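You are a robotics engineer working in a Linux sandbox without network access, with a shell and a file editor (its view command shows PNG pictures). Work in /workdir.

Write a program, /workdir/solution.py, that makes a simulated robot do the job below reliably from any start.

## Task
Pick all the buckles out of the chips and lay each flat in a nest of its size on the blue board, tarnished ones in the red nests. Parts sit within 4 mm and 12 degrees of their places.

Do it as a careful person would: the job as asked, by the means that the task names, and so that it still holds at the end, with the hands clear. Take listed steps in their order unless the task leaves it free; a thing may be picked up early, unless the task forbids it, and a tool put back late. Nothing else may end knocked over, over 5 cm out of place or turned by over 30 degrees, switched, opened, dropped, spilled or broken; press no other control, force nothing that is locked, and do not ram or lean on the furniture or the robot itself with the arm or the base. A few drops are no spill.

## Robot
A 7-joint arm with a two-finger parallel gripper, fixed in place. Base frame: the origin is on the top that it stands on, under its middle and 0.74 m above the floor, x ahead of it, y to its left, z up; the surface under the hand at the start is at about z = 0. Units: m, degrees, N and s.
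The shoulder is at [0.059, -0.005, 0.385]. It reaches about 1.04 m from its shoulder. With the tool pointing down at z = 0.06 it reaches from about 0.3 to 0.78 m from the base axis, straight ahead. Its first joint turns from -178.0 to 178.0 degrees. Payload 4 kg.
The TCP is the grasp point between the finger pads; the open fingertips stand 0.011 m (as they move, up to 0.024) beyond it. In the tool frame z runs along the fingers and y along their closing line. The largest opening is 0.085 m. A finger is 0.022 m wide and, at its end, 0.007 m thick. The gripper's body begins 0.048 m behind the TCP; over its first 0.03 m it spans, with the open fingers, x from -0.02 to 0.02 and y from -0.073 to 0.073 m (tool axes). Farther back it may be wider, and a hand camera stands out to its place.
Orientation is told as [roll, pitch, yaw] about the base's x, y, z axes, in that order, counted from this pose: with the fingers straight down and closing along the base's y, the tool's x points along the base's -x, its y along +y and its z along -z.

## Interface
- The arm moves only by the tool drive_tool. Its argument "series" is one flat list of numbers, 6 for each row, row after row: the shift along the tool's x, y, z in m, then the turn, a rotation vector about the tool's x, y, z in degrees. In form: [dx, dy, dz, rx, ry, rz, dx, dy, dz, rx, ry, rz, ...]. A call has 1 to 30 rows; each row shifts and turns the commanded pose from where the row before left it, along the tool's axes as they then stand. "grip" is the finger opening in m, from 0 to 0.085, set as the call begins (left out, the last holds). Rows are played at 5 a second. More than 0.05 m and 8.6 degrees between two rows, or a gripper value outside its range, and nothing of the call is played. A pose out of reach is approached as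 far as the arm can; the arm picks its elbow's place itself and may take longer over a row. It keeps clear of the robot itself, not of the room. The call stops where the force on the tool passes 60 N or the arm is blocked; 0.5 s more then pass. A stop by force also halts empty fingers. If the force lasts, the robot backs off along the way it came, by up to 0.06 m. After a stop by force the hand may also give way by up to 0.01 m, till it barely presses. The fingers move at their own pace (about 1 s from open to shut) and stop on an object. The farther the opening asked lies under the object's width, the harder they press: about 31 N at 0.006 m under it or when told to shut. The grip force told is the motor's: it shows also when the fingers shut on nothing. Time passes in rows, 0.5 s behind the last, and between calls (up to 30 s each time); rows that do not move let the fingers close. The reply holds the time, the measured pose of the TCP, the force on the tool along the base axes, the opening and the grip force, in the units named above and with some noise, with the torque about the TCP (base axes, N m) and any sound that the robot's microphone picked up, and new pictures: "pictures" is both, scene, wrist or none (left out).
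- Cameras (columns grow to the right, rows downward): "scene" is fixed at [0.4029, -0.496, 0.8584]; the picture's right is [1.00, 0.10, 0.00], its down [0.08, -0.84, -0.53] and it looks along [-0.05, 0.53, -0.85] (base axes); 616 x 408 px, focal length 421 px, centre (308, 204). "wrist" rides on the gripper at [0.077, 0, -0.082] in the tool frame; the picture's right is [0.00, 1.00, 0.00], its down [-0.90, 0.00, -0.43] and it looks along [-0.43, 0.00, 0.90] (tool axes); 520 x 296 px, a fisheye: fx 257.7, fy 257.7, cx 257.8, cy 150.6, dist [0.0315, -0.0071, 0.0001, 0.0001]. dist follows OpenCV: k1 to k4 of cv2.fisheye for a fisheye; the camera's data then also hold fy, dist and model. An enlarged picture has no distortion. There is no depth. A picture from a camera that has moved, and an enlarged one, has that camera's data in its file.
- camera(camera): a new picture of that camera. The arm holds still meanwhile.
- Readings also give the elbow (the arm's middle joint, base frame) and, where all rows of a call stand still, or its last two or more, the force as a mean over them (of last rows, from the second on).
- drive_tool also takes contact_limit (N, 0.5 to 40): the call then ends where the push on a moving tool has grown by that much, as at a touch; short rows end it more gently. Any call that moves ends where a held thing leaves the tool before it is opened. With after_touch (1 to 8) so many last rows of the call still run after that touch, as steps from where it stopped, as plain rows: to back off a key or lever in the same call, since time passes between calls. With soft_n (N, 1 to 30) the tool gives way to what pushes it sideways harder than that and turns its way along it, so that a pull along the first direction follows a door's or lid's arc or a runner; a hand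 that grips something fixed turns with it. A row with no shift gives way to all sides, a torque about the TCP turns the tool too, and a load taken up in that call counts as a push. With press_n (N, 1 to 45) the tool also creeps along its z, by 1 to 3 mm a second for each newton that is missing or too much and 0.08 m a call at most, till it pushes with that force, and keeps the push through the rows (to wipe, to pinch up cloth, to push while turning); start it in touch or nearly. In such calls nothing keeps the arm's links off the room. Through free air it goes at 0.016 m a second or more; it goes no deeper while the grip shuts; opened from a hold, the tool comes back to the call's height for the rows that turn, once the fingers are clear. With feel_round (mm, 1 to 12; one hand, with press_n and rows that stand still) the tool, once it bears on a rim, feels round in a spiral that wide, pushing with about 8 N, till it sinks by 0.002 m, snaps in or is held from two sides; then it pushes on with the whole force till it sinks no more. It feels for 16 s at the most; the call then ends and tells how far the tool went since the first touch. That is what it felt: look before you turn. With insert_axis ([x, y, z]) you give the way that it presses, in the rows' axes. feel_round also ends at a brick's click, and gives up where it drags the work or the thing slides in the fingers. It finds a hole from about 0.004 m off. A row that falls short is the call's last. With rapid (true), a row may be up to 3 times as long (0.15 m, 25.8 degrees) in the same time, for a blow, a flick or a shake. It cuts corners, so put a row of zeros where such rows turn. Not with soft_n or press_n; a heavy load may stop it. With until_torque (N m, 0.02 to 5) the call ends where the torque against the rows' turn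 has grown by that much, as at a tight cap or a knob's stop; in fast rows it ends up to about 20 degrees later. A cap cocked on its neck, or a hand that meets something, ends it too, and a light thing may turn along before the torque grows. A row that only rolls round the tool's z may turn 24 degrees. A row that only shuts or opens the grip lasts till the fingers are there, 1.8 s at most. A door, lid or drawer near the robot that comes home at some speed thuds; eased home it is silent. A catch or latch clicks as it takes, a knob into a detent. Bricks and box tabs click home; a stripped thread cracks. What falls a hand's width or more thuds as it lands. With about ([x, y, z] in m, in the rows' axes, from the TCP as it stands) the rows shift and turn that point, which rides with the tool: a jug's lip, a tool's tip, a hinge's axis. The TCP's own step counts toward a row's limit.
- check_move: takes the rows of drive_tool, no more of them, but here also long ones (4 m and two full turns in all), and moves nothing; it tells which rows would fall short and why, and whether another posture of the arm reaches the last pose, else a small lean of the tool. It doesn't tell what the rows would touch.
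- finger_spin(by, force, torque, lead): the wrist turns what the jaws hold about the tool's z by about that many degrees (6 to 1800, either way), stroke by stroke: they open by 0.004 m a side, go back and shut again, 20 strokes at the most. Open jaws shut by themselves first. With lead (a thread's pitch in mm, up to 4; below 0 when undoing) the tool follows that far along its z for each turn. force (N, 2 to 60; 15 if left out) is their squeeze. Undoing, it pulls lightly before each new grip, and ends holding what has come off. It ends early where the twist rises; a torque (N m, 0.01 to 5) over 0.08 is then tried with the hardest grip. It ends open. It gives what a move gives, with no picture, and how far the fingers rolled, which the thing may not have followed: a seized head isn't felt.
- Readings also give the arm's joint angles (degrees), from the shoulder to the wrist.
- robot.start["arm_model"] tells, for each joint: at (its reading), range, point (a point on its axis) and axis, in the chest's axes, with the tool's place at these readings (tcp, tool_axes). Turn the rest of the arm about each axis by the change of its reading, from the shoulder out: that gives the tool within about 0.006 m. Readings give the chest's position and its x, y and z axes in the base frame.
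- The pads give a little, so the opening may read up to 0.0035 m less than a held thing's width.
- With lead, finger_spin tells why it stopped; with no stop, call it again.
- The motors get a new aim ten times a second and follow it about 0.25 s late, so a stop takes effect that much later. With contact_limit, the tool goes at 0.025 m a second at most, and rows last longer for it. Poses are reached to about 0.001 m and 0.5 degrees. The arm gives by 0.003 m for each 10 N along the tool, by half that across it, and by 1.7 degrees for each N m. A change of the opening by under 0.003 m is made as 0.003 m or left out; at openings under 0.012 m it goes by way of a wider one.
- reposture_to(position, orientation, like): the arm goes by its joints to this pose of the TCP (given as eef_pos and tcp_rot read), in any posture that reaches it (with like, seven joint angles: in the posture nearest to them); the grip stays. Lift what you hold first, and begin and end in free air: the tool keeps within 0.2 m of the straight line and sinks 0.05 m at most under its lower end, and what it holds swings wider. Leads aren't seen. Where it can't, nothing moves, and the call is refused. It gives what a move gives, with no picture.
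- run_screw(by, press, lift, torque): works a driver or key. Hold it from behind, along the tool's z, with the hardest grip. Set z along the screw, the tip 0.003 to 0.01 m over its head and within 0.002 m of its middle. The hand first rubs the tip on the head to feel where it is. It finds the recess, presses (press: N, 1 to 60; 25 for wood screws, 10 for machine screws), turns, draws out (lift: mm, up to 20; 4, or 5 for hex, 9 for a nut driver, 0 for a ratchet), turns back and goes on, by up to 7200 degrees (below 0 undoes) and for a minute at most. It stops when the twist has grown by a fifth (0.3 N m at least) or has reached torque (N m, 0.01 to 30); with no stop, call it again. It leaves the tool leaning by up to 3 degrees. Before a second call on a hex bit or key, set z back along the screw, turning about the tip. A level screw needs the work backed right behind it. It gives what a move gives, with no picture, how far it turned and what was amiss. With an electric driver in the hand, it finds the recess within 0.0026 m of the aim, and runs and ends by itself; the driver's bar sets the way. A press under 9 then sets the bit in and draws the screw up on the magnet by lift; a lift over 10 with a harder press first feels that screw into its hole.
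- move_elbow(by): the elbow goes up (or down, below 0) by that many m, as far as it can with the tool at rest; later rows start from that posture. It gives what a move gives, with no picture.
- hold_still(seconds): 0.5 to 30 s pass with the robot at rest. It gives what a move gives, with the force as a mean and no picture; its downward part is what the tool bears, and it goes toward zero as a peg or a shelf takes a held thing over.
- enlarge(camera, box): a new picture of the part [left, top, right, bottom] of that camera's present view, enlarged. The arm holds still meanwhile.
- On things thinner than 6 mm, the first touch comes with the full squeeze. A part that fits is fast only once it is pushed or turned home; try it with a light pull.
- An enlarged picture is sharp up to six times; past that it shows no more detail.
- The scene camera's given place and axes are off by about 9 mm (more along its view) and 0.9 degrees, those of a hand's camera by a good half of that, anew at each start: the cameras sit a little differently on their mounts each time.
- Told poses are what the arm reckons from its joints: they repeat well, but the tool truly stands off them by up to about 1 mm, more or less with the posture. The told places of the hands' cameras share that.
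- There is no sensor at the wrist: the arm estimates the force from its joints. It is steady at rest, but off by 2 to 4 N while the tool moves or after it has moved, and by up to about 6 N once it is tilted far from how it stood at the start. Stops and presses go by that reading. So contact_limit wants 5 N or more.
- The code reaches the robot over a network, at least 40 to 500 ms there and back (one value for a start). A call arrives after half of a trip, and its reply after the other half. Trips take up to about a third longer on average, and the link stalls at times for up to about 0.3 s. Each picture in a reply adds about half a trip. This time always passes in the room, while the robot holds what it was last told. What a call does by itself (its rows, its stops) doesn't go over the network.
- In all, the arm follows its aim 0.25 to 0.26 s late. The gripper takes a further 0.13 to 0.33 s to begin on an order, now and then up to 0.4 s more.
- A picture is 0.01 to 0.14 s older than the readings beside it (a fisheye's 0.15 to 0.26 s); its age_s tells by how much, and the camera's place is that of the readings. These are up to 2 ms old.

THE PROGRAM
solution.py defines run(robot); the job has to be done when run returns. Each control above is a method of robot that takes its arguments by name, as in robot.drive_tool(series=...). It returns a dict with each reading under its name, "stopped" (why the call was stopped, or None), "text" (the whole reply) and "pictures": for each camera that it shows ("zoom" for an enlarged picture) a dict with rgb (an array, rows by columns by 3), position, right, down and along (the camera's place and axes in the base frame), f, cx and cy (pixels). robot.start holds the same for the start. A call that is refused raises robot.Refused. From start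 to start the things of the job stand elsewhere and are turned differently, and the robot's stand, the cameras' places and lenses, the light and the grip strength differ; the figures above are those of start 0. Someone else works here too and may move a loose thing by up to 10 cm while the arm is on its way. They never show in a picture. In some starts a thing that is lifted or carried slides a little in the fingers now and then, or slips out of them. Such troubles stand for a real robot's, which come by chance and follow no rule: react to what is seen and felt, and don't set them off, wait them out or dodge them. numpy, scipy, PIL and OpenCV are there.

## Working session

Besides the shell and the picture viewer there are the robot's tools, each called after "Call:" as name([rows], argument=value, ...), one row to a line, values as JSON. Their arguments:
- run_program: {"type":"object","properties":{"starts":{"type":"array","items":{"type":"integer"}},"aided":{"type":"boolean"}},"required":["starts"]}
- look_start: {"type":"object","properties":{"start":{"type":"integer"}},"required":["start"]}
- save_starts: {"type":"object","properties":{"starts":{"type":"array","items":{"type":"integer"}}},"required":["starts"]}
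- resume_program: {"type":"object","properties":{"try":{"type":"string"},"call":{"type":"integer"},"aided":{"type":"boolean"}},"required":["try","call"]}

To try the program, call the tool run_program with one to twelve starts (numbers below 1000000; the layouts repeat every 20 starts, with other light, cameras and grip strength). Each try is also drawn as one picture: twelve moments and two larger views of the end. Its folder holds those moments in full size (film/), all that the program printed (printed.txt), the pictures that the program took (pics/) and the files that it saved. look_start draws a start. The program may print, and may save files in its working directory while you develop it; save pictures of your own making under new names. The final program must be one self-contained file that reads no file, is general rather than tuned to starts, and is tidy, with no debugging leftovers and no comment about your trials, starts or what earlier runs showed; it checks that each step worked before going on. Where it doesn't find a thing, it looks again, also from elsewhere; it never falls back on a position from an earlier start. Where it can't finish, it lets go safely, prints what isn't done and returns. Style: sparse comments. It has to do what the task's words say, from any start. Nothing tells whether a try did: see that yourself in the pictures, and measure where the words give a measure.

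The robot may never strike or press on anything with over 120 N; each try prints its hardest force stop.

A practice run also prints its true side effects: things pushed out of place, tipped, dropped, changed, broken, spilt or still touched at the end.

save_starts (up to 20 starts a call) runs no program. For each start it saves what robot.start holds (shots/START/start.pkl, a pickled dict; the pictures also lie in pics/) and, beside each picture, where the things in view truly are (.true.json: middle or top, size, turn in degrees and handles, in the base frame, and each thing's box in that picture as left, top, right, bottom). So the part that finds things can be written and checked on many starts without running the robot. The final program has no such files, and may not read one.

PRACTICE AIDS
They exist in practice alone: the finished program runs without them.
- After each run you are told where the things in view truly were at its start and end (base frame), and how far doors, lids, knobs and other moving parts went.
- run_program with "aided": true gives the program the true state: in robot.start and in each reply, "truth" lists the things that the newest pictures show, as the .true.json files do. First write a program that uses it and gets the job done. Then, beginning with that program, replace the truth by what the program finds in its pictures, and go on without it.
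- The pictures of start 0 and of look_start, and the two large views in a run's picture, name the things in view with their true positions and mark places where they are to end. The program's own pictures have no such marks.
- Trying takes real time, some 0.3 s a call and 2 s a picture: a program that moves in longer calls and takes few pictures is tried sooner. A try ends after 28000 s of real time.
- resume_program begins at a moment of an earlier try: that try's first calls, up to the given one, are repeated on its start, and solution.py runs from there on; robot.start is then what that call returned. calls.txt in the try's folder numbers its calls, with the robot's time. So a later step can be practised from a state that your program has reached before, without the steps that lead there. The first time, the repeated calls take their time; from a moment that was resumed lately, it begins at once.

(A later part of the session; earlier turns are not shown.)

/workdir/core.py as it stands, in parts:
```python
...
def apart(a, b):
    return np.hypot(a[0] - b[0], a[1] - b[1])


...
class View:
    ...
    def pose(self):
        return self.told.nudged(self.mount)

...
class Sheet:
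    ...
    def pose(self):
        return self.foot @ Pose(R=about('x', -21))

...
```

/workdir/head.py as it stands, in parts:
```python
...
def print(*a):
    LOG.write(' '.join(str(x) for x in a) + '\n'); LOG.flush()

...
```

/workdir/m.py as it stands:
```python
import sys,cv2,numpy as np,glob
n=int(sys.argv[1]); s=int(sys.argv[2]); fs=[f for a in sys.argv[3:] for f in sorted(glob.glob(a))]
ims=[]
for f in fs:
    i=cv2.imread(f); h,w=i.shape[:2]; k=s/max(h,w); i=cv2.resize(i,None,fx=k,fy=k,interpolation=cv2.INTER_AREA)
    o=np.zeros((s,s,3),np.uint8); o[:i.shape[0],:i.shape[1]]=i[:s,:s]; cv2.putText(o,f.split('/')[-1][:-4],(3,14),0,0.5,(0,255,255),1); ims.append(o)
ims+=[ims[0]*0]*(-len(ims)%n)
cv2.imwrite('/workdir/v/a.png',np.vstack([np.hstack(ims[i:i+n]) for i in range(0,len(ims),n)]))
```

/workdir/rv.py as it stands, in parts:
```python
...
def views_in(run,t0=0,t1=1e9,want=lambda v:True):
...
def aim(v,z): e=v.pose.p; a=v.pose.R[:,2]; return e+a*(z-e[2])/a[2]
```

```bash
cd /workdir && cat src/d_kit.py
```

```text
# ---------------------------------------------------------------- board and tray

SIZES = {'small': np.array([28.0, 33.0, 4.0]) * MM, 'medium': np.array([35.0, 41.3, 5.0]) * MM,
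         'large': np.array([45.0, 53.1, 6.0]) * MM}
BOARD_HALF = np.array([0.1495, 0.129])
BOARD_TOP, SEAT, REST, WALL_TOP = 0.0114, 0.0163, 0.018, 0.0242
OVER_WALL = WALL_TOP + 0.7 * MM
BOARD_FITTINGS = [box((-0.06, 0.06), (-0.132, -0.127), (0, 0.013))] + [
    box((s * 0.135, s * 0.15), (t * 0.114, t * 0.129), (0.01, 0.017)) for s in (-1, 1) for t in (-1, 1)]
NEST_PITCH = 0.0722
NEST_ROWS = [('small', -0.09395), ('small', -0.04197), ('medium', 0.01615), ('large', 0.0865)]
RELIEF_CELLS = 1240
BOARD_CONTRAST = 0.02
TRAY_HALF, TRAY_RIM, TRAY_FLOOR, CHIP_TOP = np.array([0.1825, 0.139]), 0.036, 0.004, 0.018


class Nest:
    def __init__(self, size, x, y, red):
        self.size, self.red = size, red
        self.place = np.array([x, y, 0.0])
        self.seat = Pose(self.place + (REST + SIZES[size][2] / 2) * UP)
        self.kind = 'tarnished' if red else size
        self.buckle, self.tries, self.grips = None, 0, None
        width, length, _ = SIZES[size] / 2
        outer, end, gap, pad = width + 4.37 * MM, length + 4.45 * MM, 0.55 * length, width - 3.25 * MM
        self.half = np.array([outer, end])
        top, stub, wall, bevel = 2.15 * MM, 3.76 * MM, 3.47 * MM, WALL_TOP - 3.3 * MM
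        self.boxes = [box((-pad, pad), (-length, length), (0, SEAT))]
        lines = []
        for s in (-1, 1):
            self.boxes += [box((-outer, outer), (s * end, s * (end - top)), (0, WALL_TOP)),
                           box((-outer, outer), (s * end, s * (end - wall)), (0, bevel))]
            for y, z, half in ((end, WALL_TOP, outer), (end - top, WALL_TOP, pad), (end, BOARD_TOP, outer),
                               (end - wall, SEAT, pad)):
                lines.append(((-0.9 * half, s * y, z), (0.9 * half, s * y, z), 8))
            lines.append(((s * pad, -gap, SEAT), (s * pad, gap, SEAT), 8))
            for t in (-1, 1):
                self.boxes += [box((t * outer, t * (outer - top)), (s * gap, s * end), (0, WALL_TOP)),
                               box((t * outer, t * (outer - stub)), (s * gap, s * end), (0, bevel))]
                for x, z in ((outer, WALL_TOP), (outer - top, WALL_TOP), (outer - stub, BOARD_TOP), (outer, BOARD_TOP)):
                    lines.append(((t * x, s * (gap + MM), z), (t * x, s * (end - 4.5 * MM), z), 4))
                lines.append(((t * (outer - 0.6 * MM), s * gap, WALL_TOP), (t * (outer - 1.4 * MM), s * gap, WALL_TOP), 2))
        self.boxes = [b + self.place for b in self.boxes]
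        self.points = np.vstack([np.linspace(a, b, n) for a, b, n in lines]) + self.place
        self.tangents = np.vstack([[unit(np.subtract(b, a))] * n for a, b, n in lines])


class Board:
    """The board's x runs along its rows of nests, its y from the small nests to the large."""

    def __init__(self, pose):
        self.pose = pose
        self.nests = [Nest(size, (column - 1.5) * NEST_PITCH, y, row == 0 and column >= 2)
                      for row, (size, y) in enumerate(NEST_ROWS) for column in range(4)]
        self.relief = np.zeros((RELIEF_CELLS, RELIEF_CELLS), np.float32)
        for corners in [np.array([(*-BOARD_HALF, 0), (*BOARD_HALF, BOARD_TOP)])] + [b for n in self.nests for b in n.boxes]:
            (x0, y0), (x1, y1) = self.cells(corners + [[-0.4 * MM], [0.4 * MM]])
            self.relief[x0:x1 + 1, y0:y1 + 1] = np.maximum(self.relief[x0:x1 + 1, y0:y1 + 1], corners[1, 2])

    @staticmethod
    def cells(local):
        return np.clip(local[:, :2] / (0.25 * MM) + RELIEF_CELLS / 2, 0, RELIEF_CELLS - 1).astype(int)

    def height(self, points):
        return self.relief[tuple(self.cells(self.pose.local(points)).T)]

    @classmethod
    def find(cls, views):
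        grid = floor_grid((0.2, 0), 0.7, 0.005, SEAT)
        blue, seen = colour_map(views, 'blue', grid)
        red = colour_map(views, 'red', grid)[0]
        red_nests = [n for n in cls(Pose()).nests if n.red]

        def pattern(x, y):
            beyond = np.maximum(abs(x) - BOARD_HALF[0], abs(y) - BOARD_HALF[1])
            nests = sum((abs(x - n.place[0]) < n.half[0]) & (abs(y - n.place[1]) < n.half[1]) for n in red_nests)
            return (beyond < 0) * (1.0 - nests) - 2.0 * ((beyond > 0) & (beyond < 0.02)), 8.0 * nests

        score, pose = best_placement(grid, [(blue - 0.3) * seen / 0.7, red], pattern, 0.23)
        note('board', round(score, 2), pose.p.round(3), round(pose.yaw))  # DEV
        return cls(pose) if score > 0.3 else None

    def edges(self, view, nests, pose=None):
        """The points and tangents of those nests that the picture shows, in the board's frame."""
        pose = pose or self.pose
        eye, points, tangents = pose.local(view.pose.p), [], []
        for nest in nests:
            near = [n for n in self.nests if apart(n.place, nest.place) < 0.071]
            seen = ~hidden(eye, nest.points, [b for n in near for b in n.boxes])
            points.append(nest.points[seen])
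            tangents.append(nest.tangents[seen])
        points, tangents = np.vstack(points), np.vstack(tangents)
        plain = cv2.erode(view.colour('board'), np.ones((5, 5)))
        seen = view.shows(pose(points)) & (view.sample(plain, view.project(pose(points))) > 0.9)
        return points[seen], tangents[seen]

    def align(self, view, nests, reach):
        """The shift along the board that lays these nests best on the picture's edges, or None."""
        points, tangents = self.edges(view, nests)
        if len(points) < 40:
            return None
        shifts = floor_grid((0, 0), reach, max(reach / 35, 0.25 * MM), 0).reshape(-1, 3)
        _, normals = view.outline(self.pose(points), tangents @ self.pose.R.T)
        strength = view.edge_strength(view.project(self.pose(points + shifts[:, None])), normals)
        return shifts[(strength ** 2 / (strength ** 2 + BOARD_CONTRAST ** 2)).mean(1).argmax()]

    def refine(self, view, nests, pose, spread, reaches):
        points, tangents = self.edges(view, nests, pose)
        camera = view.pose

        def model(x):
            moved = pose.nudged(x)
            return [(view, camera, moved(points), tangents @ moved.R.T)]

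        return pose.nudged(fit_edges(model, np.zeros(6), spread, reaches, BOARD_CONTRAST))

    def seen_in(self, view, point):
        """The board's pose as this picture shows it near the point."""
        nests = [n for n in self.nests if apart(self.pose(n.place), point) < 0.1]
        return self.refine(view, nests, self.pose, [0.7 * MM, 0.7 * MM, 0.4 * MM, 1e-4, 1e-4, 0.002],
                           np.array([0.8, 0.6, 0.5]) * MM)

    def sighting(self, view, reach):
        """Points of the board and where the picture shows them, or None."""
        shifts = [(nest.place + SEAT * UP, self.align(view, [nest], reach)) for nest in self.nests]
        shifts = [(place, shift) for place, shift in shifts if shift is not None]
        if len(shifts) < 4:
            return None
        places, shifts = map(np.array, zip(*shifts))
        pixels = view.project(self.pose(places + shifts))
        spread = np.array([0.02, 0.02, 0.01, 0.01, 0.01, 0.04])
        fit = least_squares(lambda x: np.r_[(view.project(self.pose.nudged(x)(places)) - pixels).ravel(), x / spread],
                            np.r_[np.median(shifts, axis=0), 0, 0, 0], x_scale=spread, loss='soft_l1')
        pose = self.refine(view, self.nests, self.pose.nudged(fit.x), spread, np.array([1.5, 1, 1, 0.7, 0.7]) * MM)
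        points, tangents = self.edges(view, self.nests, pose)
        support = edge_support(view, pose(points), tangents @ pose.R.T, BOARD_CONTRAST).mean()
        note('  board view', len(places), len(points), support.round(2), pose.p.round(4), round(pose.yaw, 2), round(pose.tilt, 2))  # DEV
        return (view, points[::5], view.project(pose(points[::5]))) if support > 0.45 else None

    def calibrate(self, views, mount):
        """Fits the board's pose and the camera's mount to pictures from several sides."""
        for reach in (0.024, 0.005):
            sightings = [s for s in (self.sighting(view, reach) for view in views) if s]
            if len(sightings) < 3:
                return False

            def misses(x):
                pose = self.pose.nudged([x[6], x[7], 0, 0, 0, x[8]])
                return [(view.project(pose(points), view.told.nudged(x)) - pixels) / view.f
                        * np.linalg.norm(pose(points.mean(0)) - view.told.p) for view, points, pixels in sightings]

            def residuals(x):
                return np.concatenate([np.r_[m.mean(0) / (0.5 * MM), (m - m.mean(0)).ravel() / (0.1 * MM * len(m) ** 0.5)]
                                       for m in misses(x)] + [x[:3] / 0.004, x[3:6] / 0.006])

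            x = least_squares(residuals, np.r_[mount, 0, 0, 0], x_scale=0.01).x
            worst = max(np.linalg.norm(m, axis=1).mean() for m in misses(x))
            note('calibrated', (x[:3] / MM).round(2), np.degrees(x[3:6]).round(2), 'miss', [(np.linalg.norm(m, axis=1).mean() / MM).round(2) for m in misses(x)])  # DEV
            mount[:] = x[:6]
            self.pose = self.pose.nudged([x[6], x[7], 0, 0, 0, x[8]])
        note('board at', self.pose.p.round(4), round(self.pose.yaw, 2))  # DEV
        return worst < 1.5 * MM


class Tray:
    """The tray's x runs along its length, its y away from the robot."""

    def __init__(self, pose):
        self.pose = pose if pose.R[:, 1] @ pose.p > 0 else pose @ Pose(R=about('z', 180))

    @classmethod
    def find(cls, views):
        grid = floor_grid((0.3, 0), 0.65, 0.004, 0.01)
        chips, seen = colour_map(views, 'chip', grid)
        chips += colour_map(views, 'red', grid)[0]
        heap = np.minimum(cv2.GaussianBlur(cv2.morphologyEx(chips, cv2.MORPH_CLOSE, np.ones((7, 7))), (0, 0), 1) / 0.2, 1)

        def pattern(x, y):
            beyond = np.maximum(abs(x) - TRAY_HALF[0], abs(y) - TRAY_HALF[1])
            return [1.0 * (beyond < -0.01) - 2.0 * ((beyond > 0.005) & (beyond < 0.035))]

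        score, pose = best_placement(grid, [(heap - 0.3) * seen / 0.7], pattern, 0.28)
        note('tray', round(score, 2), pose.p.round(3), round(pose.yaw))  # DEV
        return cls(pose) if score > 0.3 else None

    def align(self, views, steps):
        points, normals = rounded(TRAY_HALF[0], -TRAY_HALF[1], TRAY_HALF[1], 0.012, 0.012, 0.01)
        points, normals = np.c_[points, np.full(len(points), TRAY_RIM)], np.c_[normals, np.zeros(len(points))]
        for step in steps:
            tries = [self.pose.nudged(np.array([x, y, 0, 0, 0, 4 * yaw]) * step)
                     for x, y, yaw in itertools.product(range(-3, 4), range(-3, 4), range(-2, 3))]
            self.pose = best_outline(tries, points, -step * normals, views)
        note('tray aligned', self.pose.p.round(4), round(self.pose.yaw, 1))  # DEV

    def gains(self, views):
        """The factors on red, green and blue that make the tray's floor grey."""
        floor = self.pose(floor_grid((0, 0), 0.11, 0.002, 0.005).reshape(-1, 3))
        colours = np.vstack([view.sample(view.rgb, view.project(floor[view.shows(floor)])) for view in views])
        high, low = colours.max(1), colours.min(1)
        grey = colours[(low > 0.75 * high) & (low > 40) & (high < 235)]
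        return np.median(grey.mean(1, keepdims=True) / grey, axis=0) if len(grey) > 100 else np.ones(3)

    def holds(self, point, margin=0.0):
        return (np.abs(self.pose.local(point)[..., :2]) < TRAY_HALF - margin).all(-1)


class Sheet:
    """The leaning card behind the board; its frame lies at the middle of its lower edge, z up its face."""

    def __init__(self, board):
        self.foot = board.pose @ Pose((0.14, 0.168, 0))
        self.half = 0.33

    @property
    def pose(self):
        return self.foot @ Pose(R=about('x', -21))

    def align(self, views):
        self.half = 0.212
        lean = about('x', -21)
        lower = [((x, 0, 0), (0, 0, 1)) for x in np.linspace(-0.2, 0.2, 40)]
        sides = [((s * self.half, 0, z), (-s, 0, 0)) for s in (-1, 1) for z in np.linspace(0.01, 0.16, 20)]
        points, inward = (np.array(part) @ lean.T for part in zip(*lower, *sides))
        for step, count in ((0.005, 22), (0.002, 5)):
            tries = [self.foot.nudged(np.array([x, y, 0, 0, 0, 5 * yaw]) * step)
                     for x, y, yaw in itertools.product(range(-count, count + 1), range(-5, 6), range(-3, 4))]
            self.foot = best_outline(tries, points, 0.004 * inward, views)

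    def gap(self, points):
        x, y, z = self.pose.local(points).T
        outside = np.array([abs(x) - self.half, -y, z - 0.305])
        return np.linalg.norm(np.maximum(outside, 0), axis=0) + np.minimum(outside.max(0), 0)


class Room:
    """What is known of the things that the hand has to keep clear of."""

    def __init__(self):
        self.board = self.tray = self.sheet = None

    def ground(self, points):
        """The height of the table, tray or board under the points."""
        tray = np.where(self.tray.holds(points, 0.011), TRAY_FLOOR, TRAY_RIM * self.tray.holds(points, -0.002))
        return np.maximum(tray, self.board.height(points))

    def rise(self, points):
        """How far the points have to rise to be above the ground."""
        return (self.ground(points) - points[:, 2]).max()

    def gap(self, points):
        gap = np.minimum(base_gap(points), points[:, 2])
        if self.tray:
            beyond = (np.abs(self.tray.pose.local(points)[:, :2]) - TRAY_HALF).max(1)
            gap = np.minimum.reduce([gap, np.maximum(np.abs(beyond + 0.004) - 0.004, points[:, 2] - TRAY_RIM),
                                     np.maximum(beyond, points[:, 2] - CHIP_TOP - 0.008)])
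        if self.board:
            local = self.board.pose.local(points)
            gap = np.minimum.reduce([gap, box_gap(local, box((-0.14, 0.14), (-0.12, 0.12), (0, WALL_TOP))),
                                     box_gap(local, np.array([(*-BOARD_HALF, 0), (*BOARD_HALF, BOARD_TOP)])),
                                     self.sheet.gap(points), 0.355 - local[:, 1], local[:, 0] + 0.35])
        return gap

    def body_gap(self, tool, opening):
        """The room round all of the hand but the fingers, which only have to keep off the robot."""
        hand = Hand.at(opening)
        return min((self.gap(tool(hand.body)) - hand.radii).min(), base_gap(tool(hand.fingers)).min())

    def clearance(self, tool, opening, load=np.zeros((0, 3))):
        return min(self.body_gap(tool, opening), self.gap(tool(np.vstack([Hand.at(opening).fingers, load]))).min())

    def admits(self, tool, *openings):
        return within_reach(tool) and all(self.body_gap(tool, opening) > 2.2 * MM for opening in openings)
```

```bash
cd /workdir && cat src/e_buckle.py; cat t44.py
```

```text
# ---------------------------------------------------------------- buckles

# Outline and slots of the large buckle in mm: half width, ends along y, corner radii. The tab is at +y.
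CONTOURS = [(22.3, -26.5, 26.5, 8.1, 13.7), (15.2, 6.1, 11.15, 2.2, 2.2),
            (16.3, -4.3, 1.1, 2.2, 2.2), (16.2, -21.3, -9.3, 3.2, 3.2)]
METAL_CONTRAST = 0.035
MAP_STEP = 0.7 * MM
FLIPPED = Pose(R=about('y', 180))


class Shape:
    """The edges of a buckle, which is a slightly arched plate."""

    def __init__(self, size):
        loops = [rounded(*contour, 1.8) for contour in CONTOURS]
        flat = np.vstack([points for points, _ in loops])
        normals = np.vstack([n * (1 if i == 0 else -1) for i, (_, n) in enumerate(loops)])
        along = flat[:, 1] / 26.5
        self.scale = SIZES[size][0] / 45
        self.upper = np.c_[flat, 2.4 - 2.0 * along ** 2 - 0.63 * along ** 4] * self.scale
        self.lower = self.upper - 2.7 * self.scale * UP
        self.normals = np.c_[normals, np.zeros(len(flat))]
        self.tangents = np.cross(UP, self.normals)
        self.outer = np.arange(len(flat)) < len(loops[0][0])
        self.metal = self.upper - 1.6 * self.scale * self.normals
        self.rim = np.vstack([self.upper[self.outer], self.lower[self.outer]])


SHAPES = {size: Shape(size) for size in SIZES}


class Buckle:
    def __init__(self, size, pose):
        self.size, self.pose, self.shape = size, pose, SHAPES[size]
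        self.score, self.covered, self.tarnish = 0.0, 0.0, 0.0
        self.tries, self.misses, self.shoves, self.guesses = 0, 0, 0, []
        self.clean = False  # known to be face up and free of chips

    def exposed(self, view):
        """Which edge points the picture could show, and which of them are not under a chip."""
        metal = self.pose(self.shape.metal)
        shown = view.shows(metal) & view.shows(self.pose(self.shape.upper))
        return shown, shown & (view.sample(view.colour('chip'), view.project(metal)) < 0.5)

    def faces(self, view):
        shape = self.shape
        return (shape.upper, shape.lower) if self.pose.local(view.pose.p)[2] > 0 else (shape.lower, shape.upper)

    def edges(self, view):
        near, far = self.faces(view)
        free = self.exposed(view)[1]
        wall = free & ((unit(self.pose.local(view.pose.p) - far) * self.shape.normals).sum(1) > 0.25)
        return np.vstack([near[free], far[wall]]), np.vstack([self.shape.tangents[free], self.shape.tangents[wall]])

    def fit(self, views, reaches, shift=0.003, depth=0.003, tilt=0.2):
        edges = [(view, view.pose, *self.edges(view)) for view in views]

        def moved(x):
            return Pose(self.pose.p + x[:3], turn(x[3:]) @ self.pose.R)

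        def model(x):
            pose = moved(x)
            return [(view, camera, pose(points), tangents @ pose.R.T) for view, camera, points, tangents in edges]

        self.pose = moved(fit_edges(model, np.zeros(6), [shift, shift, depth, tilt, tilt, 0.15],
                                    np.array(reaches) * MM, METAL_CONTRAST))
        return self.judge(views)

    def judge(self, views):
        """Scores the pose from below 0 to about 1 by the edges that the pictures show at it."""
        scores, covered, tarnish = [], [], []
        for view in views:
            shown, free = self.exposed(view)
            tangents = self.shape.tangents[free] @ self.pose.R.T
            near, far = (edge_support(view, self.pose(face[free]), tangents, METAL_CONTRAST) for face in self.faces(view))
            wall = (unit(self.pose.local(view.pose.p)) * self.shape.normals[free]).sum(1) > 0
            support = np.where(wall, np.maximum(near, (near + 2 * far) / 3), near)
            scores.append((1.4 * (support - 0.3).sum() - 0.08 * (shown & ~free).sum()) / max(shown.sum(), 0.7 * len(shown)))
            covered.append(1 - free.sum() / max(shown.sum(), 1))
            tarnish.append(view.sample(view.colour('tarnish'), view.project(self.pose(self.shape.metal[free]))).mean()
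                         if free.any() else 0)
        self.score, self.covered, self.tarnish = np.mean(scores), np.mean(covered), np.mean(tarnish)
        return self

    def at(self, pose):
        moved = copy.copy(self)
        moved.pose = pose
        return moved

    def refit(self, views, **spread):
        return self.at(self.pose).fit(views, (1.5, 1.0, 0.8), **spread).fit(views, (0.6, 0.5, 0.4), **spread)

    def expect(self, seat, short, farthest):
        """Notes that the buckle should lie so far short of the seat, and may lie anywhere up to the farthest."""
        self.pose, self.misses = seat @ resting(short), 0
        self.guesses = [seat @ resting(s) for s in np.arange(-0.002, farthest + 0.007, 0.002)]

    def by_guesses(self, views):
        """The fits that keep to the height and tilt of a guess, which a slanted look could not tell."""
        fits = [(guess, self.at(guess).refit(views, depth=0.0003, tilt=0.03)) for guess in self.guesses]
        return [fit for guess, fit in fits if abs(guess.local(fit.pose.p)[1]) < 1.6 * MM and abs(fit.pose.p[2] - guess.p[2]) < MM]

    def is_view_of(self, other, eye):
        """Whether this is the other buckle, taken for nearer to the eye or farther."""
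        miss = np.linalg.norm(np.cross(other.pose.p - eye, unit(self.pose.p - eye)))
        return miss < 0.004 and self.pose.R[:, 1] @ other.pose.R[:, 1] > 0.97

    @property
    def laden(self):
        return self.covered > 0.03

    @property
    def face_up(self):
        return self.pose.R[2, 2] > 0

    @property
    def frame(self):
        """The pose with z on the side that is up."""
        return self.pose if self.face_up else self.pose @ FLIPPED

    @property
    def kind(self):
        return 'tarnished' if self.size == 'small' and self.tarnish > 0.055 else self.size

    def __repr__(self):  # DEV
        return f'<{self.kind} {(self.pose.p / MM).round(1)} yaw {self.pose.yaw:.1f} tilt {self.pose.tilt:.1f} s {self.score:.2f} c {self.covered:.2f} b {self.tarnish:.2f}>'  # DEV


def direction_field(view, grid):
    """The picture's edges on the grid, as strength times the cosine and sine of twice their direction."""
    pixels = view.project(grid)
    blur = max(0.5, 0.35 * np.linalg.norm(pixels[1, 0] - pixels[0, 0]))
    image = view.sample(cv2.GaussianBlur(np.log(view.rgb + 20), (0, 0), blur), pixels)
    gy, gx = np.gradient(image, axis=(0, 1))
    field = np.dstack([(gx * gx - gy * gy).mean(2), 2 * (gx * gy).mean(2)])
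    energy = (gx * gx + gy * gy).mean(2)
    field /= (energy + 0.15 * cv2.GaussianBlur(energy, (0, 0), 2) + 0.05 ** 2)[..., None]
    coloured = np.maximum(view.colour('chip'), view.colour('board'))
    open_to_view = view.shows(grid.reshape(-1, 3)).reshape(grid.shape[:2])
    return field * (open_to_view * (1 - cv2.erode(view.sample(coloured, pixels), np.ones((3, 3)))))[..., None]


def templates(size, slanted):
    """Maps from a buckle's plane to the grid, for all turns and, if slanted, foreshortenings."""
    squeezes = [(1, 0)] + [(0.87, a) for a in range(0, 180, 45)] * slanted + [(0.74, a) for a in range(0, 180, 30)] * slanted
    for (factor, direction), yaw in itertools.product(squeezes, range(0, 360, 6 if size == 'small' else 5)):
        along = about('z', direction)[:2, 0]
        yield (np.eye(2) - (1 - factor) * np.outer(along, along)) @ about('z', yaw)[:2, :2]


def poses_for(shape, mapping, centre, eye):
    """The level pose for a plain turn, else the two tilted ones that look like the mapping from the eye."""
    u, factors, vt = np.linalg.svd(mapping)
    level = np.eye(3)
    level[:2, :2] = u @ vt
    if factors[1] > 0.99:
        return [Pose(centre - shape.scale * UP, level)]
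    sight, axis = unit(eye - centre), np.r_[u[:, 0], 0]
    facing = turn(swing(UP, sight))
    slant = np.arccos(np.clip(factors[1] * np.sqrt(1 - (sight[:2] @ u[:, 1]) ** 2), 0, 1))
    return [Pose(centre - shape.scale * UP, facing @ turn(axis * s * slant) @ level) for s in (-1, 1)]


def search(view, centre, half, sizes, slanted=('small',), places=12, choices=2):
    """The buckles that the picture shows round the centre, the clearest first."""
    grid = floor_grid(centre, half + 0.036, MAP_STEP, centre[2])
    count, side = len(grid), fft.next_fast_len(len(grid), True)
    spectrum = fft.rfft2(cv2.GaussianBlur(direction_field(view, grid), (0, 0), 0.7).astype(np.float32).transpose(2, 0, 1), (side, side))
    margin = int(0.036 / MAP_STEP)
    inner = (slice(margin, count - margin),) * 2
    proposals = []
    for size in sizes:
        shape, mappings = SHAPES[size], list(templates(size, size in slanted))
        best, which = np.full((2, count - 2 * margin, count - 2 * margin), -1.0), np.zeros((2, *grid[inner].shape[:2]), int)
        for index, mapping in enumerate(mappings):
            tangents = unit(shape.tangents[:, :2] @ mapping.T)
            column, row = np.round(-shape.upper[:, :2] @ mapping.T / MAP_STEP).astype(int).T
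            stamp = np.zeros((2, side, side), np.float32)
            stamp[:, row, column] = tangents[:, 1] ** 2 - tangents[:, 0] ** 2, -2 * tangents[:, 0] * tangents[:, 1]
            score = fft.irfft2((spectrum * fft.rfft2(stamp)).sum(0), (side, side))[inner] / len(tangents)
            layer = int(np.linalg.det(mapping) < 0.99)
            which[layer][score > best[layer]] = index
            np.maximum(best[layer], score, out=best[layer])
        for scores, indices in zip(best, which):
            for row, column in zip(*np.nonzero((scores == cv2.dilate(scores, np.ones((5, 5)))) & (scores > 0.09))):
                proposals.append((scores[row, column] * (shape.scale / MM) ** 0.5, size,
                                  mappings[indices[row, column]], grid[inner][row, column]))
    proposals.sort(key=lambda proposal: -proposal[0])
    found, tried = [], []
    for _, size, mapping, place in proposals:
        if len(tried) >= places * choices:
            break
        if (sum(apart(place, other) < 0.012 for other in tried) >= choices
                or any(b.score > 0.55 and apart(place, b.pose.p) < 0.6 * SIZES[b.size][1] for b in found)):
            continue
        tried.append(place)
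        for pose in poses_for(SHAPES[size], mapping, place, view.pose.p):
            found.append(Buckle(size, pose).fit([view], (1.3, 1.0, 0.8), depth=0.002))
            found[-1].fit([view], (0.7, 0.5), depth=0.002)
    return distinct(found)


def find_held(view, expected):
    """The buckle in the fingers, which may have slid and swung between the pads."""
    points, tangents = (part[::2] for part in (expected.shape.upper, expected.shape.tangents))
    shifts = np.array([(x, 0, z) for x in range(-8, 9) for z in range(-6, 9, 2)]) * MM @ view.tool.R.T
    seen = expected.exposed(view)[0][::2]
    proposals = []
    for pitch in range(-35, 36, 7):
        pose = Pose(expected.pose.p, turn(view.tool.R[:, 1] * np.radians(pitch)) @ expected.pose.R)
        _, normals = view.outline(pose(points[seen]), tangents[seen] @ pose.R.T)
        strength = view.edge_strength(view.project(pose(points[seen]) + shifts[:, None]), normals)
        support = (strength ** 2 / (strength ** 2 + METAL_CONTRAST ** 2)).sum(1)
        proposals += [(support[i], pose.shifted(shifts[i])) for i in np.argsort(support)[-2:]]
    poses = [expected.pose] + [pose for _, pose in sorted(proposals, key=lambda proposal: -proposal[0])[:4]]
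    return max((expected.at(pose).refit([view], depth=0.002) for pose in poses), key=lambda buckle: buckle.score)


class Stray:
    """A chip, or a buckle on its edge, on the table or board; the pose's x runs along it."""

    def __init__(self, blob, coloured):
        R = min((about('z', yaw) for yaw in range(0, 180, 3)), key=lambda R: np.ptp(blob @ R[:, 1]))
        low, high = (blob @ R).min(0), (blob @ R).max(0)
        self.pose, (self.length, self.width, _) = Pose(R @ (low + high) / 2, R), high - low
        self.is_chip = coloured > 0.3 or self.length < 0.026

    def __repr__(self):  # DEV
        return f'<stray {(self.pose.p / MM).round()} {self.length / MM:.0f}x{self.width / MM:.0f} chip {self.is_chip}>'  # DEV


def strays(view, room, centre, half, buckles):
    """What lies on the table or board round the centre beside these buckles."""
    grid = floor_grid(centre, half, MM, 0.004 + SEAT * (room.board.height(centre[None])[0] > 0))
    points, pixels, eye, board = grid.reshape(-1, 3), view.project(grid), view.pose.p, room.board.pose
    on_table = eye + (points - eye) * eye[2] / (eye[2] - points[0, 2])
    redness, blue, chip, value, saturation = (view.sample(view.colour(name), pixels).ravel()
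                                              for name in ('redness', 'blue', 'chip', 'value', 'saturation'))

    def behind(pose, *boxes):
        return hidden(pose.local(eye), pose.local(on_table), boxes)

    over_board = behind(board, box(*np.outer(BOARD_HALF + 0.002, (-1, 1)), (0, BOARD_TOP + 0.002)))
    known = ((base_gap(points) < 0.008) | behind(Pose(), BASE_PLATE + [[-0.004], [0.004]]) | behind(board, *BOARD_FITTINGS)
             | behind(room.tray.pose, box(*np.outer(TRAY_HALF + 0.004, (-1, 1)), (0, TRAY_RIM + MM)))
             | behind(room.sheet.pose, box((-0.225, 0.225), (-0.012, 0.1), (-0.02, 0.33))))
    for buckle in buckles:
        if apart(buckle.pose.p, centre) < 1.5 * half + 0.04:
            known |= behind(buckle.pose, np.outer((-0.5, 0.5), SIZES[buckle.size] + 0.005)) & (over_board | (chip < 0.5))
    shown = view.shows(points)
    table = shown & ~known & ~over_board
    usual = np.median(redness[table]) if table.sum() > 500 else np.inf
    plain = ((abs(redness - usual + 0.05) < 0.11) | (value < 0.2) | (over_board & (blue > 0.3))) & (chip < 0.5)
    for nest in room.board.nests:
        if nest.red:
            plain |= (saturation > 0.3) & behind(board @ Pose(nest.place), box(*np.outer(nest.half + 0.002, (-1, 1)), (0, OVER_WALL)))
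    odd = (~known & ~(plain & shown)).reshape(grid.shape[:2]).astype(np.uint8)
    odd = cv2.morphologyEx(cv2.morphologyEx(odd, cv2.MORPH_OPEN, np.ones((2, 2))), cv2.MORPH_CLOSE, np.ones((3, 3)))
    count, labels = cv2.connectedComponents(np.pad(odd, 1, constant_values=1))
    blobs = [labels[1:-1, 1:-1].ravel() == label for label in range(2, count)]
    things = [Stray(points[blob], chip[blob].mean()) for blob in blobs if blob.sum() > 25 and shown[blob].all()]
    return [thing for thing in things if thing.length < 0.075 and thing.width > 1.5 * MM]


def distinct(buckles):
    kept = []
    for buckle in sorted(buckles, key=lambda b: -b.score):
        if all(apart(buckle.pose.p, k.pose.p) > 0.35 * (SIZES[k.size][0] + SIZES[buckle.size][0]) for k in kept):
            kept.append(buckle)
    return kept


from rv import *
import sys
def discs(view, centre, half, step=0.4*MM):
    grid = floor_grid(centre, half + 0.008, step, 0.016)
    field = direction_field2(view, grid)
    x, y = np.moveaxis(floor_grid((0, 0), 20 * step, step, 0)[..., :2], -1, 0)
    r, a = np.hypot(x, y), 2 * np.arctan2(y, x)
    out = []
    for radius in RAD:
        ring = np.exp(-0.5 * ((r - radius*MM) / (0.35 * MM)) ** 2); ring /= ring.sum()
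        out.append(sum(cv2.filter2D(field[..., i], -1, ring * f(a)) for i, f in enumerate((np.cos, np.sin))))
    return grid, np.array(out)
def direction_field2(view, grid):
    pixels = view.project(grid)
    blur = max(0.5, 0.35 * np.linalg.norm(pixels[1, 0] - pixels[0, 0]))
    image = view.sample(cv2.GaussianBlur(np.log(view.rgb + 20), (0, 0), blur), pixels)
    gy, gx = np.gradient(image, axis=(0, 1))
    field = np.dstack([(gx * gx - gy * gy).mean(2), 2 * (gx * gy).mean(2)])
    energy = (gx * gx + gy * gy).mean(2)
    return (field / (energy + 0.15 * cv2.GaussianBlur(energy, (0, 0), 2) + 0.05 ** 2)[..., None]).astype(np.float32)
RAD=np.arange(4.0,7.1,0.33)
if __name__=='__main__':
    ims=[]
    for run,t0,t1,k in (('021_start117',1120,1400,0),('021_start106',1500,2100,1),('021_start104',1000,2000,1),('021_start109',1640,1900,0)):
        V=[(r,v) for r,v in views_in(run,t0,t1) if r.tray.holds(aim(v,0.01)) and v.opening>0.08 and v.pose.p[2]<0.2]
        for r,v in V[::max(1,len(V)//3)][:3]:
            c=aim(v,0.012); g,S=discs(v,c,0.03); best=S.max(0); im=cv2.resize(v.sample(v.rgb,v.project(g)),None,fx=2,fy=2)
            for i,j in zip(*np.nonzero((best==cv2.dilate(best,np.ones((11,11))))&(best>0.3))):
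                rad=RAD[S[:,i,j].argmax()]; cv2.circle(im,(2*int(j),2*int(i)),int(rad*5),(255,255,0),1); cv2.putText(im,f'{best[i,j]*100:.0f}/{rad:.1f}',(2*int(j)-25,2*int(i)),0,0.45,(0,0,0),2); cv2.putText(im,f'{best[i,j]*100:.0f}/{rad:.1f}',(2*int(j)-25,2*int(i)),0,0.45,(255,255,0),1)
            ims.append(im)
    save('v/a.png',grid(ims,4,(380,380)))
```

```bash
cd /workdir && nproc && free -g | head -2 && cat slips.py | head -40 && python3 slips.py 021 | cut -c1-200 | head -50
```

```text
2
               total        used        free      shared  buff/cache   available
Mem:               3           0           3           0           0           3
import sys,glob,re
from rv import num
for d in sorted(glob.glob(f'runs/{sys.argv[1]}_start*')):
    L=open(d+'/log.txt').read().splitlines(); picks=sum('  closed' in l for l in L); print('==',d[-3:],'picks',picks-sum('fingers missed' in l for l in L))
    for i,l in enumerate(L):
        if '    at [' in l and ('held thing le' in l or 'slipped out' in l):
            g=next(k for k in range(i,0,-1) if '  grip <' in L[k]); c=next(k for k in range(i,0,-1) if '  closed' in L[k])
            n=num(l.split(' at ')[1]); calls=sum('    at [' in x for x in L[c:i+1])
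            nx=next((x for x in L[i:] if '  seen <' in x),'')
            print(l.split()[0], 'at',[round(x*1000) for x in n[:3]],'call',calls, 'dt',int(l.split()[0])-int(L[c].split()[0]), re.sub(r' for .*|<grip |sink \S+ |>','',L[g].split('grip ',1)[1]),'->',re.sub(r'\s+',' ',nx.split('|')[-1])[6:50])
== 100 picks 38
992 at [351, -311, 81] call 2 dt 5 h 90 lean 35 along 0.0 bite 2.5 span 5.0 -> smal [ 314. -347. 2.] yaw 50.0 tilt 180
1557 at [246, -199, 60] call 5 dt 13 h 90 lean -3 along 2.1 bite 3.7 span 17.4 -> smal [ 250. -188. 2.] yaw 135.0 tilt 0
1596 at [384, -11, 234] call 2 dt 5 h 141 lean 39 along 0.0 bite 1.3 span 1.1 -> smal [ 480. -108. 15.] yaw -170.0 tilt 16
2161 at [482, -118, 38] call 29 dt 51 h 90 lean -15 along 0.0 bite 3.8 span 12.9 -> smal [ 481. -115. 14.] yaw 177.0 tilt 11
2304 at [481, -120, 37] call 20 dt 34 h 90 lean -13 along -2.1 bite 3.8 span 15.1 -> smal [ 480. -117. 13.] yaw 174.0 tilt 11
2591 at [458, -114, 59] call 2 dt 5 h 0 lean 2 along 10.3 bite 2.8 span 9.0 -> smal [ 457. -132. 10.] yaw 105.0 tilt 21
== 101 picks 29
672 at [345, -211, 75] call 4 dt 36 h 90 lean 0 along -2.1 bite 3.5 span 21.3 -> smal [ 340. -140. 2.] yaw 39.0 tilt 0
878 at [638, -110, 85] call 3 dt 10 h 90 lean -1 along 0.0 bite 3.5 span 20.2 -> smal [549. 35. 17.] yaw -170.0 tilt 1
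1398 at [211, 112, 52] call 5 dt 10 h 90 lean 35 along 0.0 bite 2.5 span 5.0 -> tarn [208. 107. 20.] yaw -44.0 tilt 0
1598 at [581, -84, 82] call 2 dt 4 h 90 lean 40 along 8.2 bite 3.9 span 7.8 -> smal [583. -79. 13.] yaw 47.0 tilt 26
== 102 picks 28
342 at [433, -104, 78] call 1 dt 1 h 90 lean -1 along 0.0 bite 4.4 span 21.0 -> medi [249. 67. 22.] yaw -159.0 tilt 0
428 at [371, -10, 75] call 4 dt 18 h 90 lean -3 along 0.0 bite 4.6 span 21.0 -> medi [ 438. -106. 22.] yaw -106.0 tilt 1
1285 at [192, 201, 76] call 4 dt 6 h 90 lean 35 along 0.0 bite 2.5 span 5.0 -> smal [154. 211. 14.] yaw 129.0 tilt 180
1439 at [167, 128, 100] call 5 dt 13 h 90 lean 54 along 0.0 bite 2.5 span 5.0 -> tarn [138. 93. 2.] yaw 127.0 tilt 180
== 103 picks 28
400 at [195, 283, 50] call 5 dt 14 h 90 lean -2 along 0.0 bite 4.4 span 21.0 -> medi [193. 282. 21.] yaw -1.0 tilt 0
733 at [511, 102, 78] call 2 dt 5 h 90 lean 40 along 2.1 bite 2.4 span 5.0 -> smal [521. 21. 2.] yaw -155.0 tilt 180
973 at [613, 14, 55] call 1 dt 1 h 90 lean 62 along 4.1 bite 2.5 span 5.0 -> smal [628. -2. 2.] yaw 47.0 tilt 0
== 104 picks 29
1551 at [250, 6, 90] call 2 dt 3 h 39 lean 43 along 0.0 bite 1.4 span 1.7 -> medi [453. 37. 14.] yaw -52.0 tilt 20
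2780 at [336, -285, 60] call 2 dt 4 h 90 lean 62 along 0.0 bite 2.3 span 5.6 -> smal [ 419. -252. 2.] yaw 92.0 tilt 0
3433 at [296, -179, 31] call 6 dt 12 h 0 lean 30 along 0.0 bite 3.2 span 8.4 -> medi [ 298. -176. 3.] yaw -166.0 tilt 0
== 106 picks 30
640 at [317, 63, 90] call 2 dt 4 h 90 lean 35 along 0.0 bite 3.1 span 6.3 -> medi [347. 45. 3.] yaw -120.0 tilt 0
683 at [162, 198, 89] call 2 dt 6 h 90 lean 35 along 0.0 bite 3.1 span 6.3 -> medi [163. 217. 21.] yaw -40.0 tilt 25
719 at [402, -26, 60] call 4 dt 13 h 0 lean 70 along 2.6 bite 3.6 span 7.0 -> medi [464. -87. 3.] yaw 110.0 tilt 0
1111 at [257, 153, 111] call 2 dt 7 h 90 lean 40 along 2.1 bite 2.4 span 5.0 -> smal [303. 154. 15.] yaw -140.0 tilt 29
1914 at [569, 200, 60] call 1 dt 1 h 180 lean 4 along -8.2 bite 3.3 span 9.0 -> smal [564. 202. 12.] yaw 121.0 tilt 30
2016 at [596, 356, 59] call 1 dt 1 h 180 lean 1 along -4.1 bite 2.0 span 12.3 -> smal [592. 354. 6.] yaw -46.0 tilt 0
2742 at [313, 170, 41] call 22 dt 33 h 0 lean 22 along -4.1 bite 3.5 span 6.2 -> tarn [482. 358. 6.] yaw 40.0 tilt 0
== 109 picks 33
1733 at [533, 2, 38] call 11 dt 28 h 90 lean -20 along 0.0 bite 4.0 span 11.8 -> tarn [339. 12. 16.] yaw -168.0 tilt 5
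1758 at [337, 12, 41] call 10 dt 25 h 270 lean 6 along 4.1 bite 3.6 span 20.7 -> tarn [534. -5. 13.] yaw -15.0 tilt 26
3198 at [498, -169, 38] call 22 dt 43 h 270 lean 1 along 4.1 bite 3.4 span 19.0 -> tarn [ 423. -134. 9.] yaw -18.0 tilt 16
3803 at [501, -169, 35] call 21 dt 57 h 270 lean 0 along 6.2 bite 3.5 span 16.8 -> tarn [ 420. -134. 6.] yaw -38.0 tilt 0
4041 at [495, -176, 32] call 22 dt 27 h 90 lean 14 along 0.0 bite 3.8 span 14.0 -> smal [ 502. -179. 6.] yaw 150.0 tilt 0
== 117 picks 21
1204 at [331, 11, 42] call 9 dt 14 h 90 lean -8 along -2.1 bite 3.8 span 19.0 -> tarn [530. -15. 13.] yaw -13.0 tilt 32
1233 at [527, -12, 35] call 23 dt 29 h 180 lean -32 along -6.2 bite 3.0 span 6.7 -> smal [425. 77. 11.] yaw -114.0 tilt 23
1316 at [336, 6, 40] call 10 dt 18 h 90 lean -8 along 2.1 bite 4.0 span 15.7 -> tarn [526. -10. 11.] yaw -5.0 tilt 25
```

```bash
cd /workdir && cat build.py && cat x_full.py && cat dev*.py | head -80 && cat rv.py && cat t36.py
```

```text
import sys, glob, re
DEV = '''
import time as _time
_LOG = []
def note(*a):
    if not _LOG: _LOG.extend([open('log.txt', 'w'), _time.time()])
    _LOG[0].write('%4d ' % (_time.time() - _LOG[1]) + ' '.join(str(x) for x in a) + '\\n'); _LOG[0].flush()
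    if _time.time() - _LOG[1] > LIMIT: raise KeyboardInterrupt
LIMIT = 3600
def truth(job, point, nest=None):
    things = [k for k in job.arm.shot.get('truth') or [] if apart(k['centre'], point) < 0.03]
    if not things: return ''
    k = min(things, key=lambda k: np.linalg.norm(k['centre'] - point))
    if nest: return f"| TRUE {((job.room.board.pose @ nest.seat).local(k['centre']) / MM).round(1)} yaw {wrap(k['yaw'] - job.room.board.pose.yaw):.0f} tilt {k['tilt']} z {k['foot_top_z']}"
    return f"| true {k['name'][:4]} {(np.array(k['centre']) / MM).round()} yaw {k['yaw']} tilt {k['tilt']}"
def robot_keys(arm): return set(arm.robot.start) | {'stopped', 'text', 'pictures', 'truth'}
_KEPT = []
def keep(job, tag, b, v):
    if tag == 'inspect' and len(b.guesses) < 7 and b.score > 0.5: return
    import pickle, os
    os.makedirs('views', exist_ok=True); _KEPT.append(0)
    pickle.dump(dict(tag=tag, t=int(_time.time() - _LOG[1]), size=b.size, pose=(b.pose.p, b.pose.R), guesses=[(g.p, g.R) for g in b.guesses], pic=dict(job.arm.shot['pictures']['zoom']), tool=(v.tool.p, v.tool.R), opening=v.opening, mount=v.mount.copy(), gains=job.arm.gains, truth=job.arm.shot.get('truth'), board=(job.room.board.pose.p, job.room.board.pose.R)), open('views/%03d.pkl' % len(_KEPT), 'wb'))
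np.set_printoptions(suppress=True, linewidth=200, legacy='1.25')
'''
TAIL = '''
_run = run
def run(robot):
    try: _run(robot)
    except KeyboardInterrupt: print('TIME LIMIT')
    except Exception:
        import traceback; open('error.txt', 'w').write(traceback.format_exc()); print('CRASH', traceback.format_exc().splitlines()[-1])
'''
parts = sorted(glob.glob('/workdir/src/[a-y]_*.py'))
text = ''.join(open(p).read() for p in parts)
mode = sys.argv[1] if len(sys.argv) > 1 else 'dev'
if mode == 'final':
    open('/workdir/solution.py', 'w').write(''.join(l for l in text.splitlines(True) if '# DEV' not in l))
else:
    open('/workdir/core.py', 'w').write(text + '\n\ndef note(*a): print(*a)\nnp.set_printoptions(suppress=True, linewidth=200, legacy="1.25")\n')
    if mode != 'core':
        open('/workdir/solution.py', 'w').write(text + DEV + (open(mode).read() if mode != 'dev' else '') + TAIL)
LIMIT = 5000
"""views of a run, rebuilt from its pictures and log"""
import json,glob,re
from data import *
num=lambda s:[float(x) for x in re.findall(r'-?\d+\.?\d*(?:e-?\d+)?',s)]
def room_in(run):
    L=open(f'runs/{run}/log.txt').read().splitlines(); g=lambda k:num([l for l in L if k in l][-1].split(k)[1])
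    r=Room(); b=g('board at'); r.board=Board(Pose(b[:3],about('z',b[3]))); t=g('tray aligned'); r.tray=Tray(Pose(t[:3],about('z',t[3])))
    s=g(' sheet '); r.sheet=Sheet(r.board); r.sheet.half=0.212; r.sheet.foot=r.board.pose@Pose(s[:3],about('z',s[3]))
    c=g('calibrated'); return r,np.r_[np.array(c[:3])*MM,np.radians(c[3:6])],L
def views_in(run,t0=0,t1=1e9,want=lambda v:True):
    r,mount,L=room_in(run); T=[]
    for l in L:
        if '    at [' in l:
            n=num(l.split(' at ')[1]); T.append((int(l.split()[0]),Pose(n[:3],Rotation.from_euler('xyz',n[3:6],degrees=True).as_matrix()@DOWN),num(l.split(' w ')[1])[0]))
    C=np.array([t[1](CAMERA.p) for t in T]); at=0; gains=None
    W=[]
    for f in sorted(glob.glob(f'runs/{run}/pics/*_wrist.json'))[1:4]:
        p=json.load(open(f)); p['rgb']=cv2.imread(f[:-4]+'png')[:,:,::-1]; W.append(View(p))
    gains=r.tray.gains(W)
    for f in sorted(glob.glob(f'runs/{run}/pics/*_zoom.json'),key=lambda f:int(f.split('/')[-1].split('_')[0])):
        p=json.load(open(f)); d=np.linalg.norm(C[at:]-p['position'],axis=1); k=np.nonzero(d<0.002)[0]
        if not len(k): continue
        at+=k[0]
        if not t0<=T[at][0]<=t1: continue
        p['rgb']=cv2.imread(f[:-4]+'png')[:,:,::-1]; v=View(p,T[at][1],T[at][2],mount,gains); v.t=T[at][0]; v.name=f.split('/')[-1][:-5]
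        if want(v): yield r,v
def aim(v,z): e=v.pose.p; a=v.pose.R[:,2]; return e+a*(z-e[2])/a[2]
import json, types, os, importlib.util, sys
os.makedirs('/tmp/t36', exist_ok=True); os.chdir('/tmp/t36')
spec = importlib.util.spec_from_file_location('S', '/workdir/solution.py'); S = importlib.util.module_from_spec(spec); spec.loader.exec_module(S)
globals().update({k: v for k, v in vars(S).items() if not k.startswith('__')})
import pickle
start = pickle.load(open('/workdir/shots/0/start.pkl', 'rb'))
class Refused(Exception): pass
class Robot:
    Refused = Refused; block = 0
    def __init__(s): s.start = dict(start); s.pose = Pose(start['eef_pos'], DOWN); s.w = 0.085
    def reply(s, **k):
        e = Rotation.from_matrix(s.pose.R @ DOWN).as_euler('xyz', degrees=True)
        return dict(s.start, eef_pos=s.pose.p.tolist(), tcp_rot=e.tolist(), width=s.w, grip_force=5.0*(s.w<=s.block), stopped=None, **k)
    def drive_tool(s, series, grip=None, **k):
        for r in np.reshape(series, (-1, 6)): s.pose = s.pose @ Pose(r[:3], turn(np.radians(r[3:])))
        if grip is not None: s.w = max(grip, s.block)
        return s.reply()
    def check_move(s, series): return {}
    def hold_still(s, seconds): return s.reply()
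    def move_elbow(s, by): return s.reply()
    def enlarge(s, camera, box):
        c = s.pose @ CAMERA
        return s.reply(pictures={'zoom': dict(rgb=np.random.randint(0, 255, (600, 600, 3)).astype(np.uint8), position=c.p, right=c.R[:, 0], down=c.R[:, 1], along=c.R[:, 2], f=900, cx=300, cy=450)})
job = Job(Robot()); room = job.room
room.board = Board(Pose((0.086, 0.266, 0))); room.sheet = Sheet(room.board); room.tray = Tray(room.board.pose @ Pose((0.37, 0.006, 0)))
room.sheet.half = 0.212; room.sheet.foot = room.board.pose @ Pose((0.17, 0.16, 0))
for i in (0, 1):
    nest = room.board.nests[i]; b = Buckle('small', Pose()); b.expect(room.board.pose @ nest.seat, 0.004, 0.004); job.loose = [b]
    job.arm.travel(Pose((0.1, 0.33, 0.2), aimed(90)))
    print(job.shove(b, nest, resting(0.004)), len(b.guesses))
    job.handle(b); print(job.loose, b.misses)
b = Buckle('small', Pose((0.4, 0, 0.002))); print(job.check_side(b, []))
print(os.listdir('views'))

import time
R = job.arm.robot; job.loose = []; job.steps = 1
for blk, L, chip in ((0.009, 0.014, 1), (0.033, 0.036, 0)):
    t0 = time.time(); R.block = blk
    th = Stray(np.random.rand(300, 3) * (L, 0.006, 0) + room.board.pose((0.4, -0.23, 0.004)), chip)
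    print(th, job.take_up(th, 0 if chip else 90), job.arm.held, time.time() - t0)
    job.set_down() if job.arm.held else job.put_back()
    print(job.loose)
R.block = 0; job.strays = [th]; job.clear_away(th); job.look_round(); print(job.strays)
b = Buckle('small', room.tray.pose @ Pose((0.15, 0.1, 0.008))); job.loose = [b]; job.drag(b); job.recover(); print(b)
v = job.arm.look_at(b.pose.p, 0.15, 0.04); b.covered = 0.1
g, tool = pick_grips(room, b, [v], [])[0]; job.arm.travel(tool.shifted(0.035 * UP), grip=0.03); job.sweep_aside(tool, g); job.arm.move(tool.shifted(0.04 * UP))
job.arm.held = b.at(tool.inverse() @ b.pose); job.shed(); job.arm.held = None
b.score = -1; R.block = 0.028
job.attempt(job.pick, b, [v])
print(os.popen('grep -v "    at" log.txt | tail -22 | cut -c1-150').read())cat: 'dev*.py': No such file or directory
```

```bash
cd /workdir && grep -n "STRAYS" runs/021_start104/log.txt | cut -c1-170 | awk 'NR%3==1' | head -12; grep -n "no grip" runs/021_start100/log.txt | head -3; python3 - <<'E'
from rv import *
for run,p in (('021_start104',(0.094,-0.062)),('021_start100',(0.116,0.04)),('021_start102',(0.138,0.093))):
    V=[(v.name,v.t,(v.pose.p*1000).round()) for r,v in views_in(run,1400) if apart(aim(v,0.003),p)<0.05]
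    print(run,V[:8])
E
```

```text
620:1158   STRAYS [<stray [ 388. -323.    4.] 22x16 chip True>]
1496:2446   STRAYS [<stray [108. -67.   4.] 24x8 chip True>]
1505:2455   STRAYS [<stray [107. -68.   4.] 24x8 chip True>]
1513:2466   STRAYS [<stray [108. -67.   4.] 26x8 chip True>]
1859:2986   STRAYS [<stray [108. -67.   4.] 27x10 chip False>]
1774:3001 SETBACK no grip in reach
1783:3011 SETBACK no grip in reach
1790:3018 SETBACK no grip in reach
021_start104 [('1652_zoom', 2444, array([163., -35., 159.])), ('1664_zoom', 2453, array([166., -55., 159.])), ('1684_zoom', 2469, array([167., -56., 158.])), ('2124_zoom', 2985, array([ 329., -137.,  283.]))]
021_start100 [('1355_zoom', 2026, array([177.,  48., 170.])), ('2128_zoom', 2977, array([174.,  23., 173.])), ('2136_zoom', 2985, array([177.,  26., 180.])), ('2154_zoom', 3004, array([168.,   4., 180.])), ('2188_zoom', 3033, array([167.,   3., 181.])), ('2198_zoom', 3043, array([167.,   4., 181.])), ('2216_zoom', 3060, array([167.,   3., 180.])), ('2251_zoom', 3090, array([167.,   3., 180.]))]
021_start102 [('1090_zoom', 1446, array([170.,  95., 193.])), ('1100_zoom', 1457, array([167.,  81., 187.])), ('1110_zoom', 1467, array([168.,  82., 188.])), ('1121_zoom', 1479, array([169.,  82., 188.])), ('1131_zoom', 1490, array([168.,  82., 188.])), ('1140_zoom', 1501, array([168.,  80., 188.])), ('1204_zoom', 1591, array([178., 185., 165.])), ('1268_zoom', 1661, array([168.,  79., 188.]))]
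```

```bash
cd /workdir && python3 m.py 3 420 runs/021_start104/pics/1664_zoom.png runs/021_start104/pics/2124_zoom.png runs/021_start100/pics/2128_zoom.png runs/021_start100/pics/1355_zoom.png runs/021_start102/pics/1110_zoom.png start0/pics/000_scene.png
```

```text
(no output)
```

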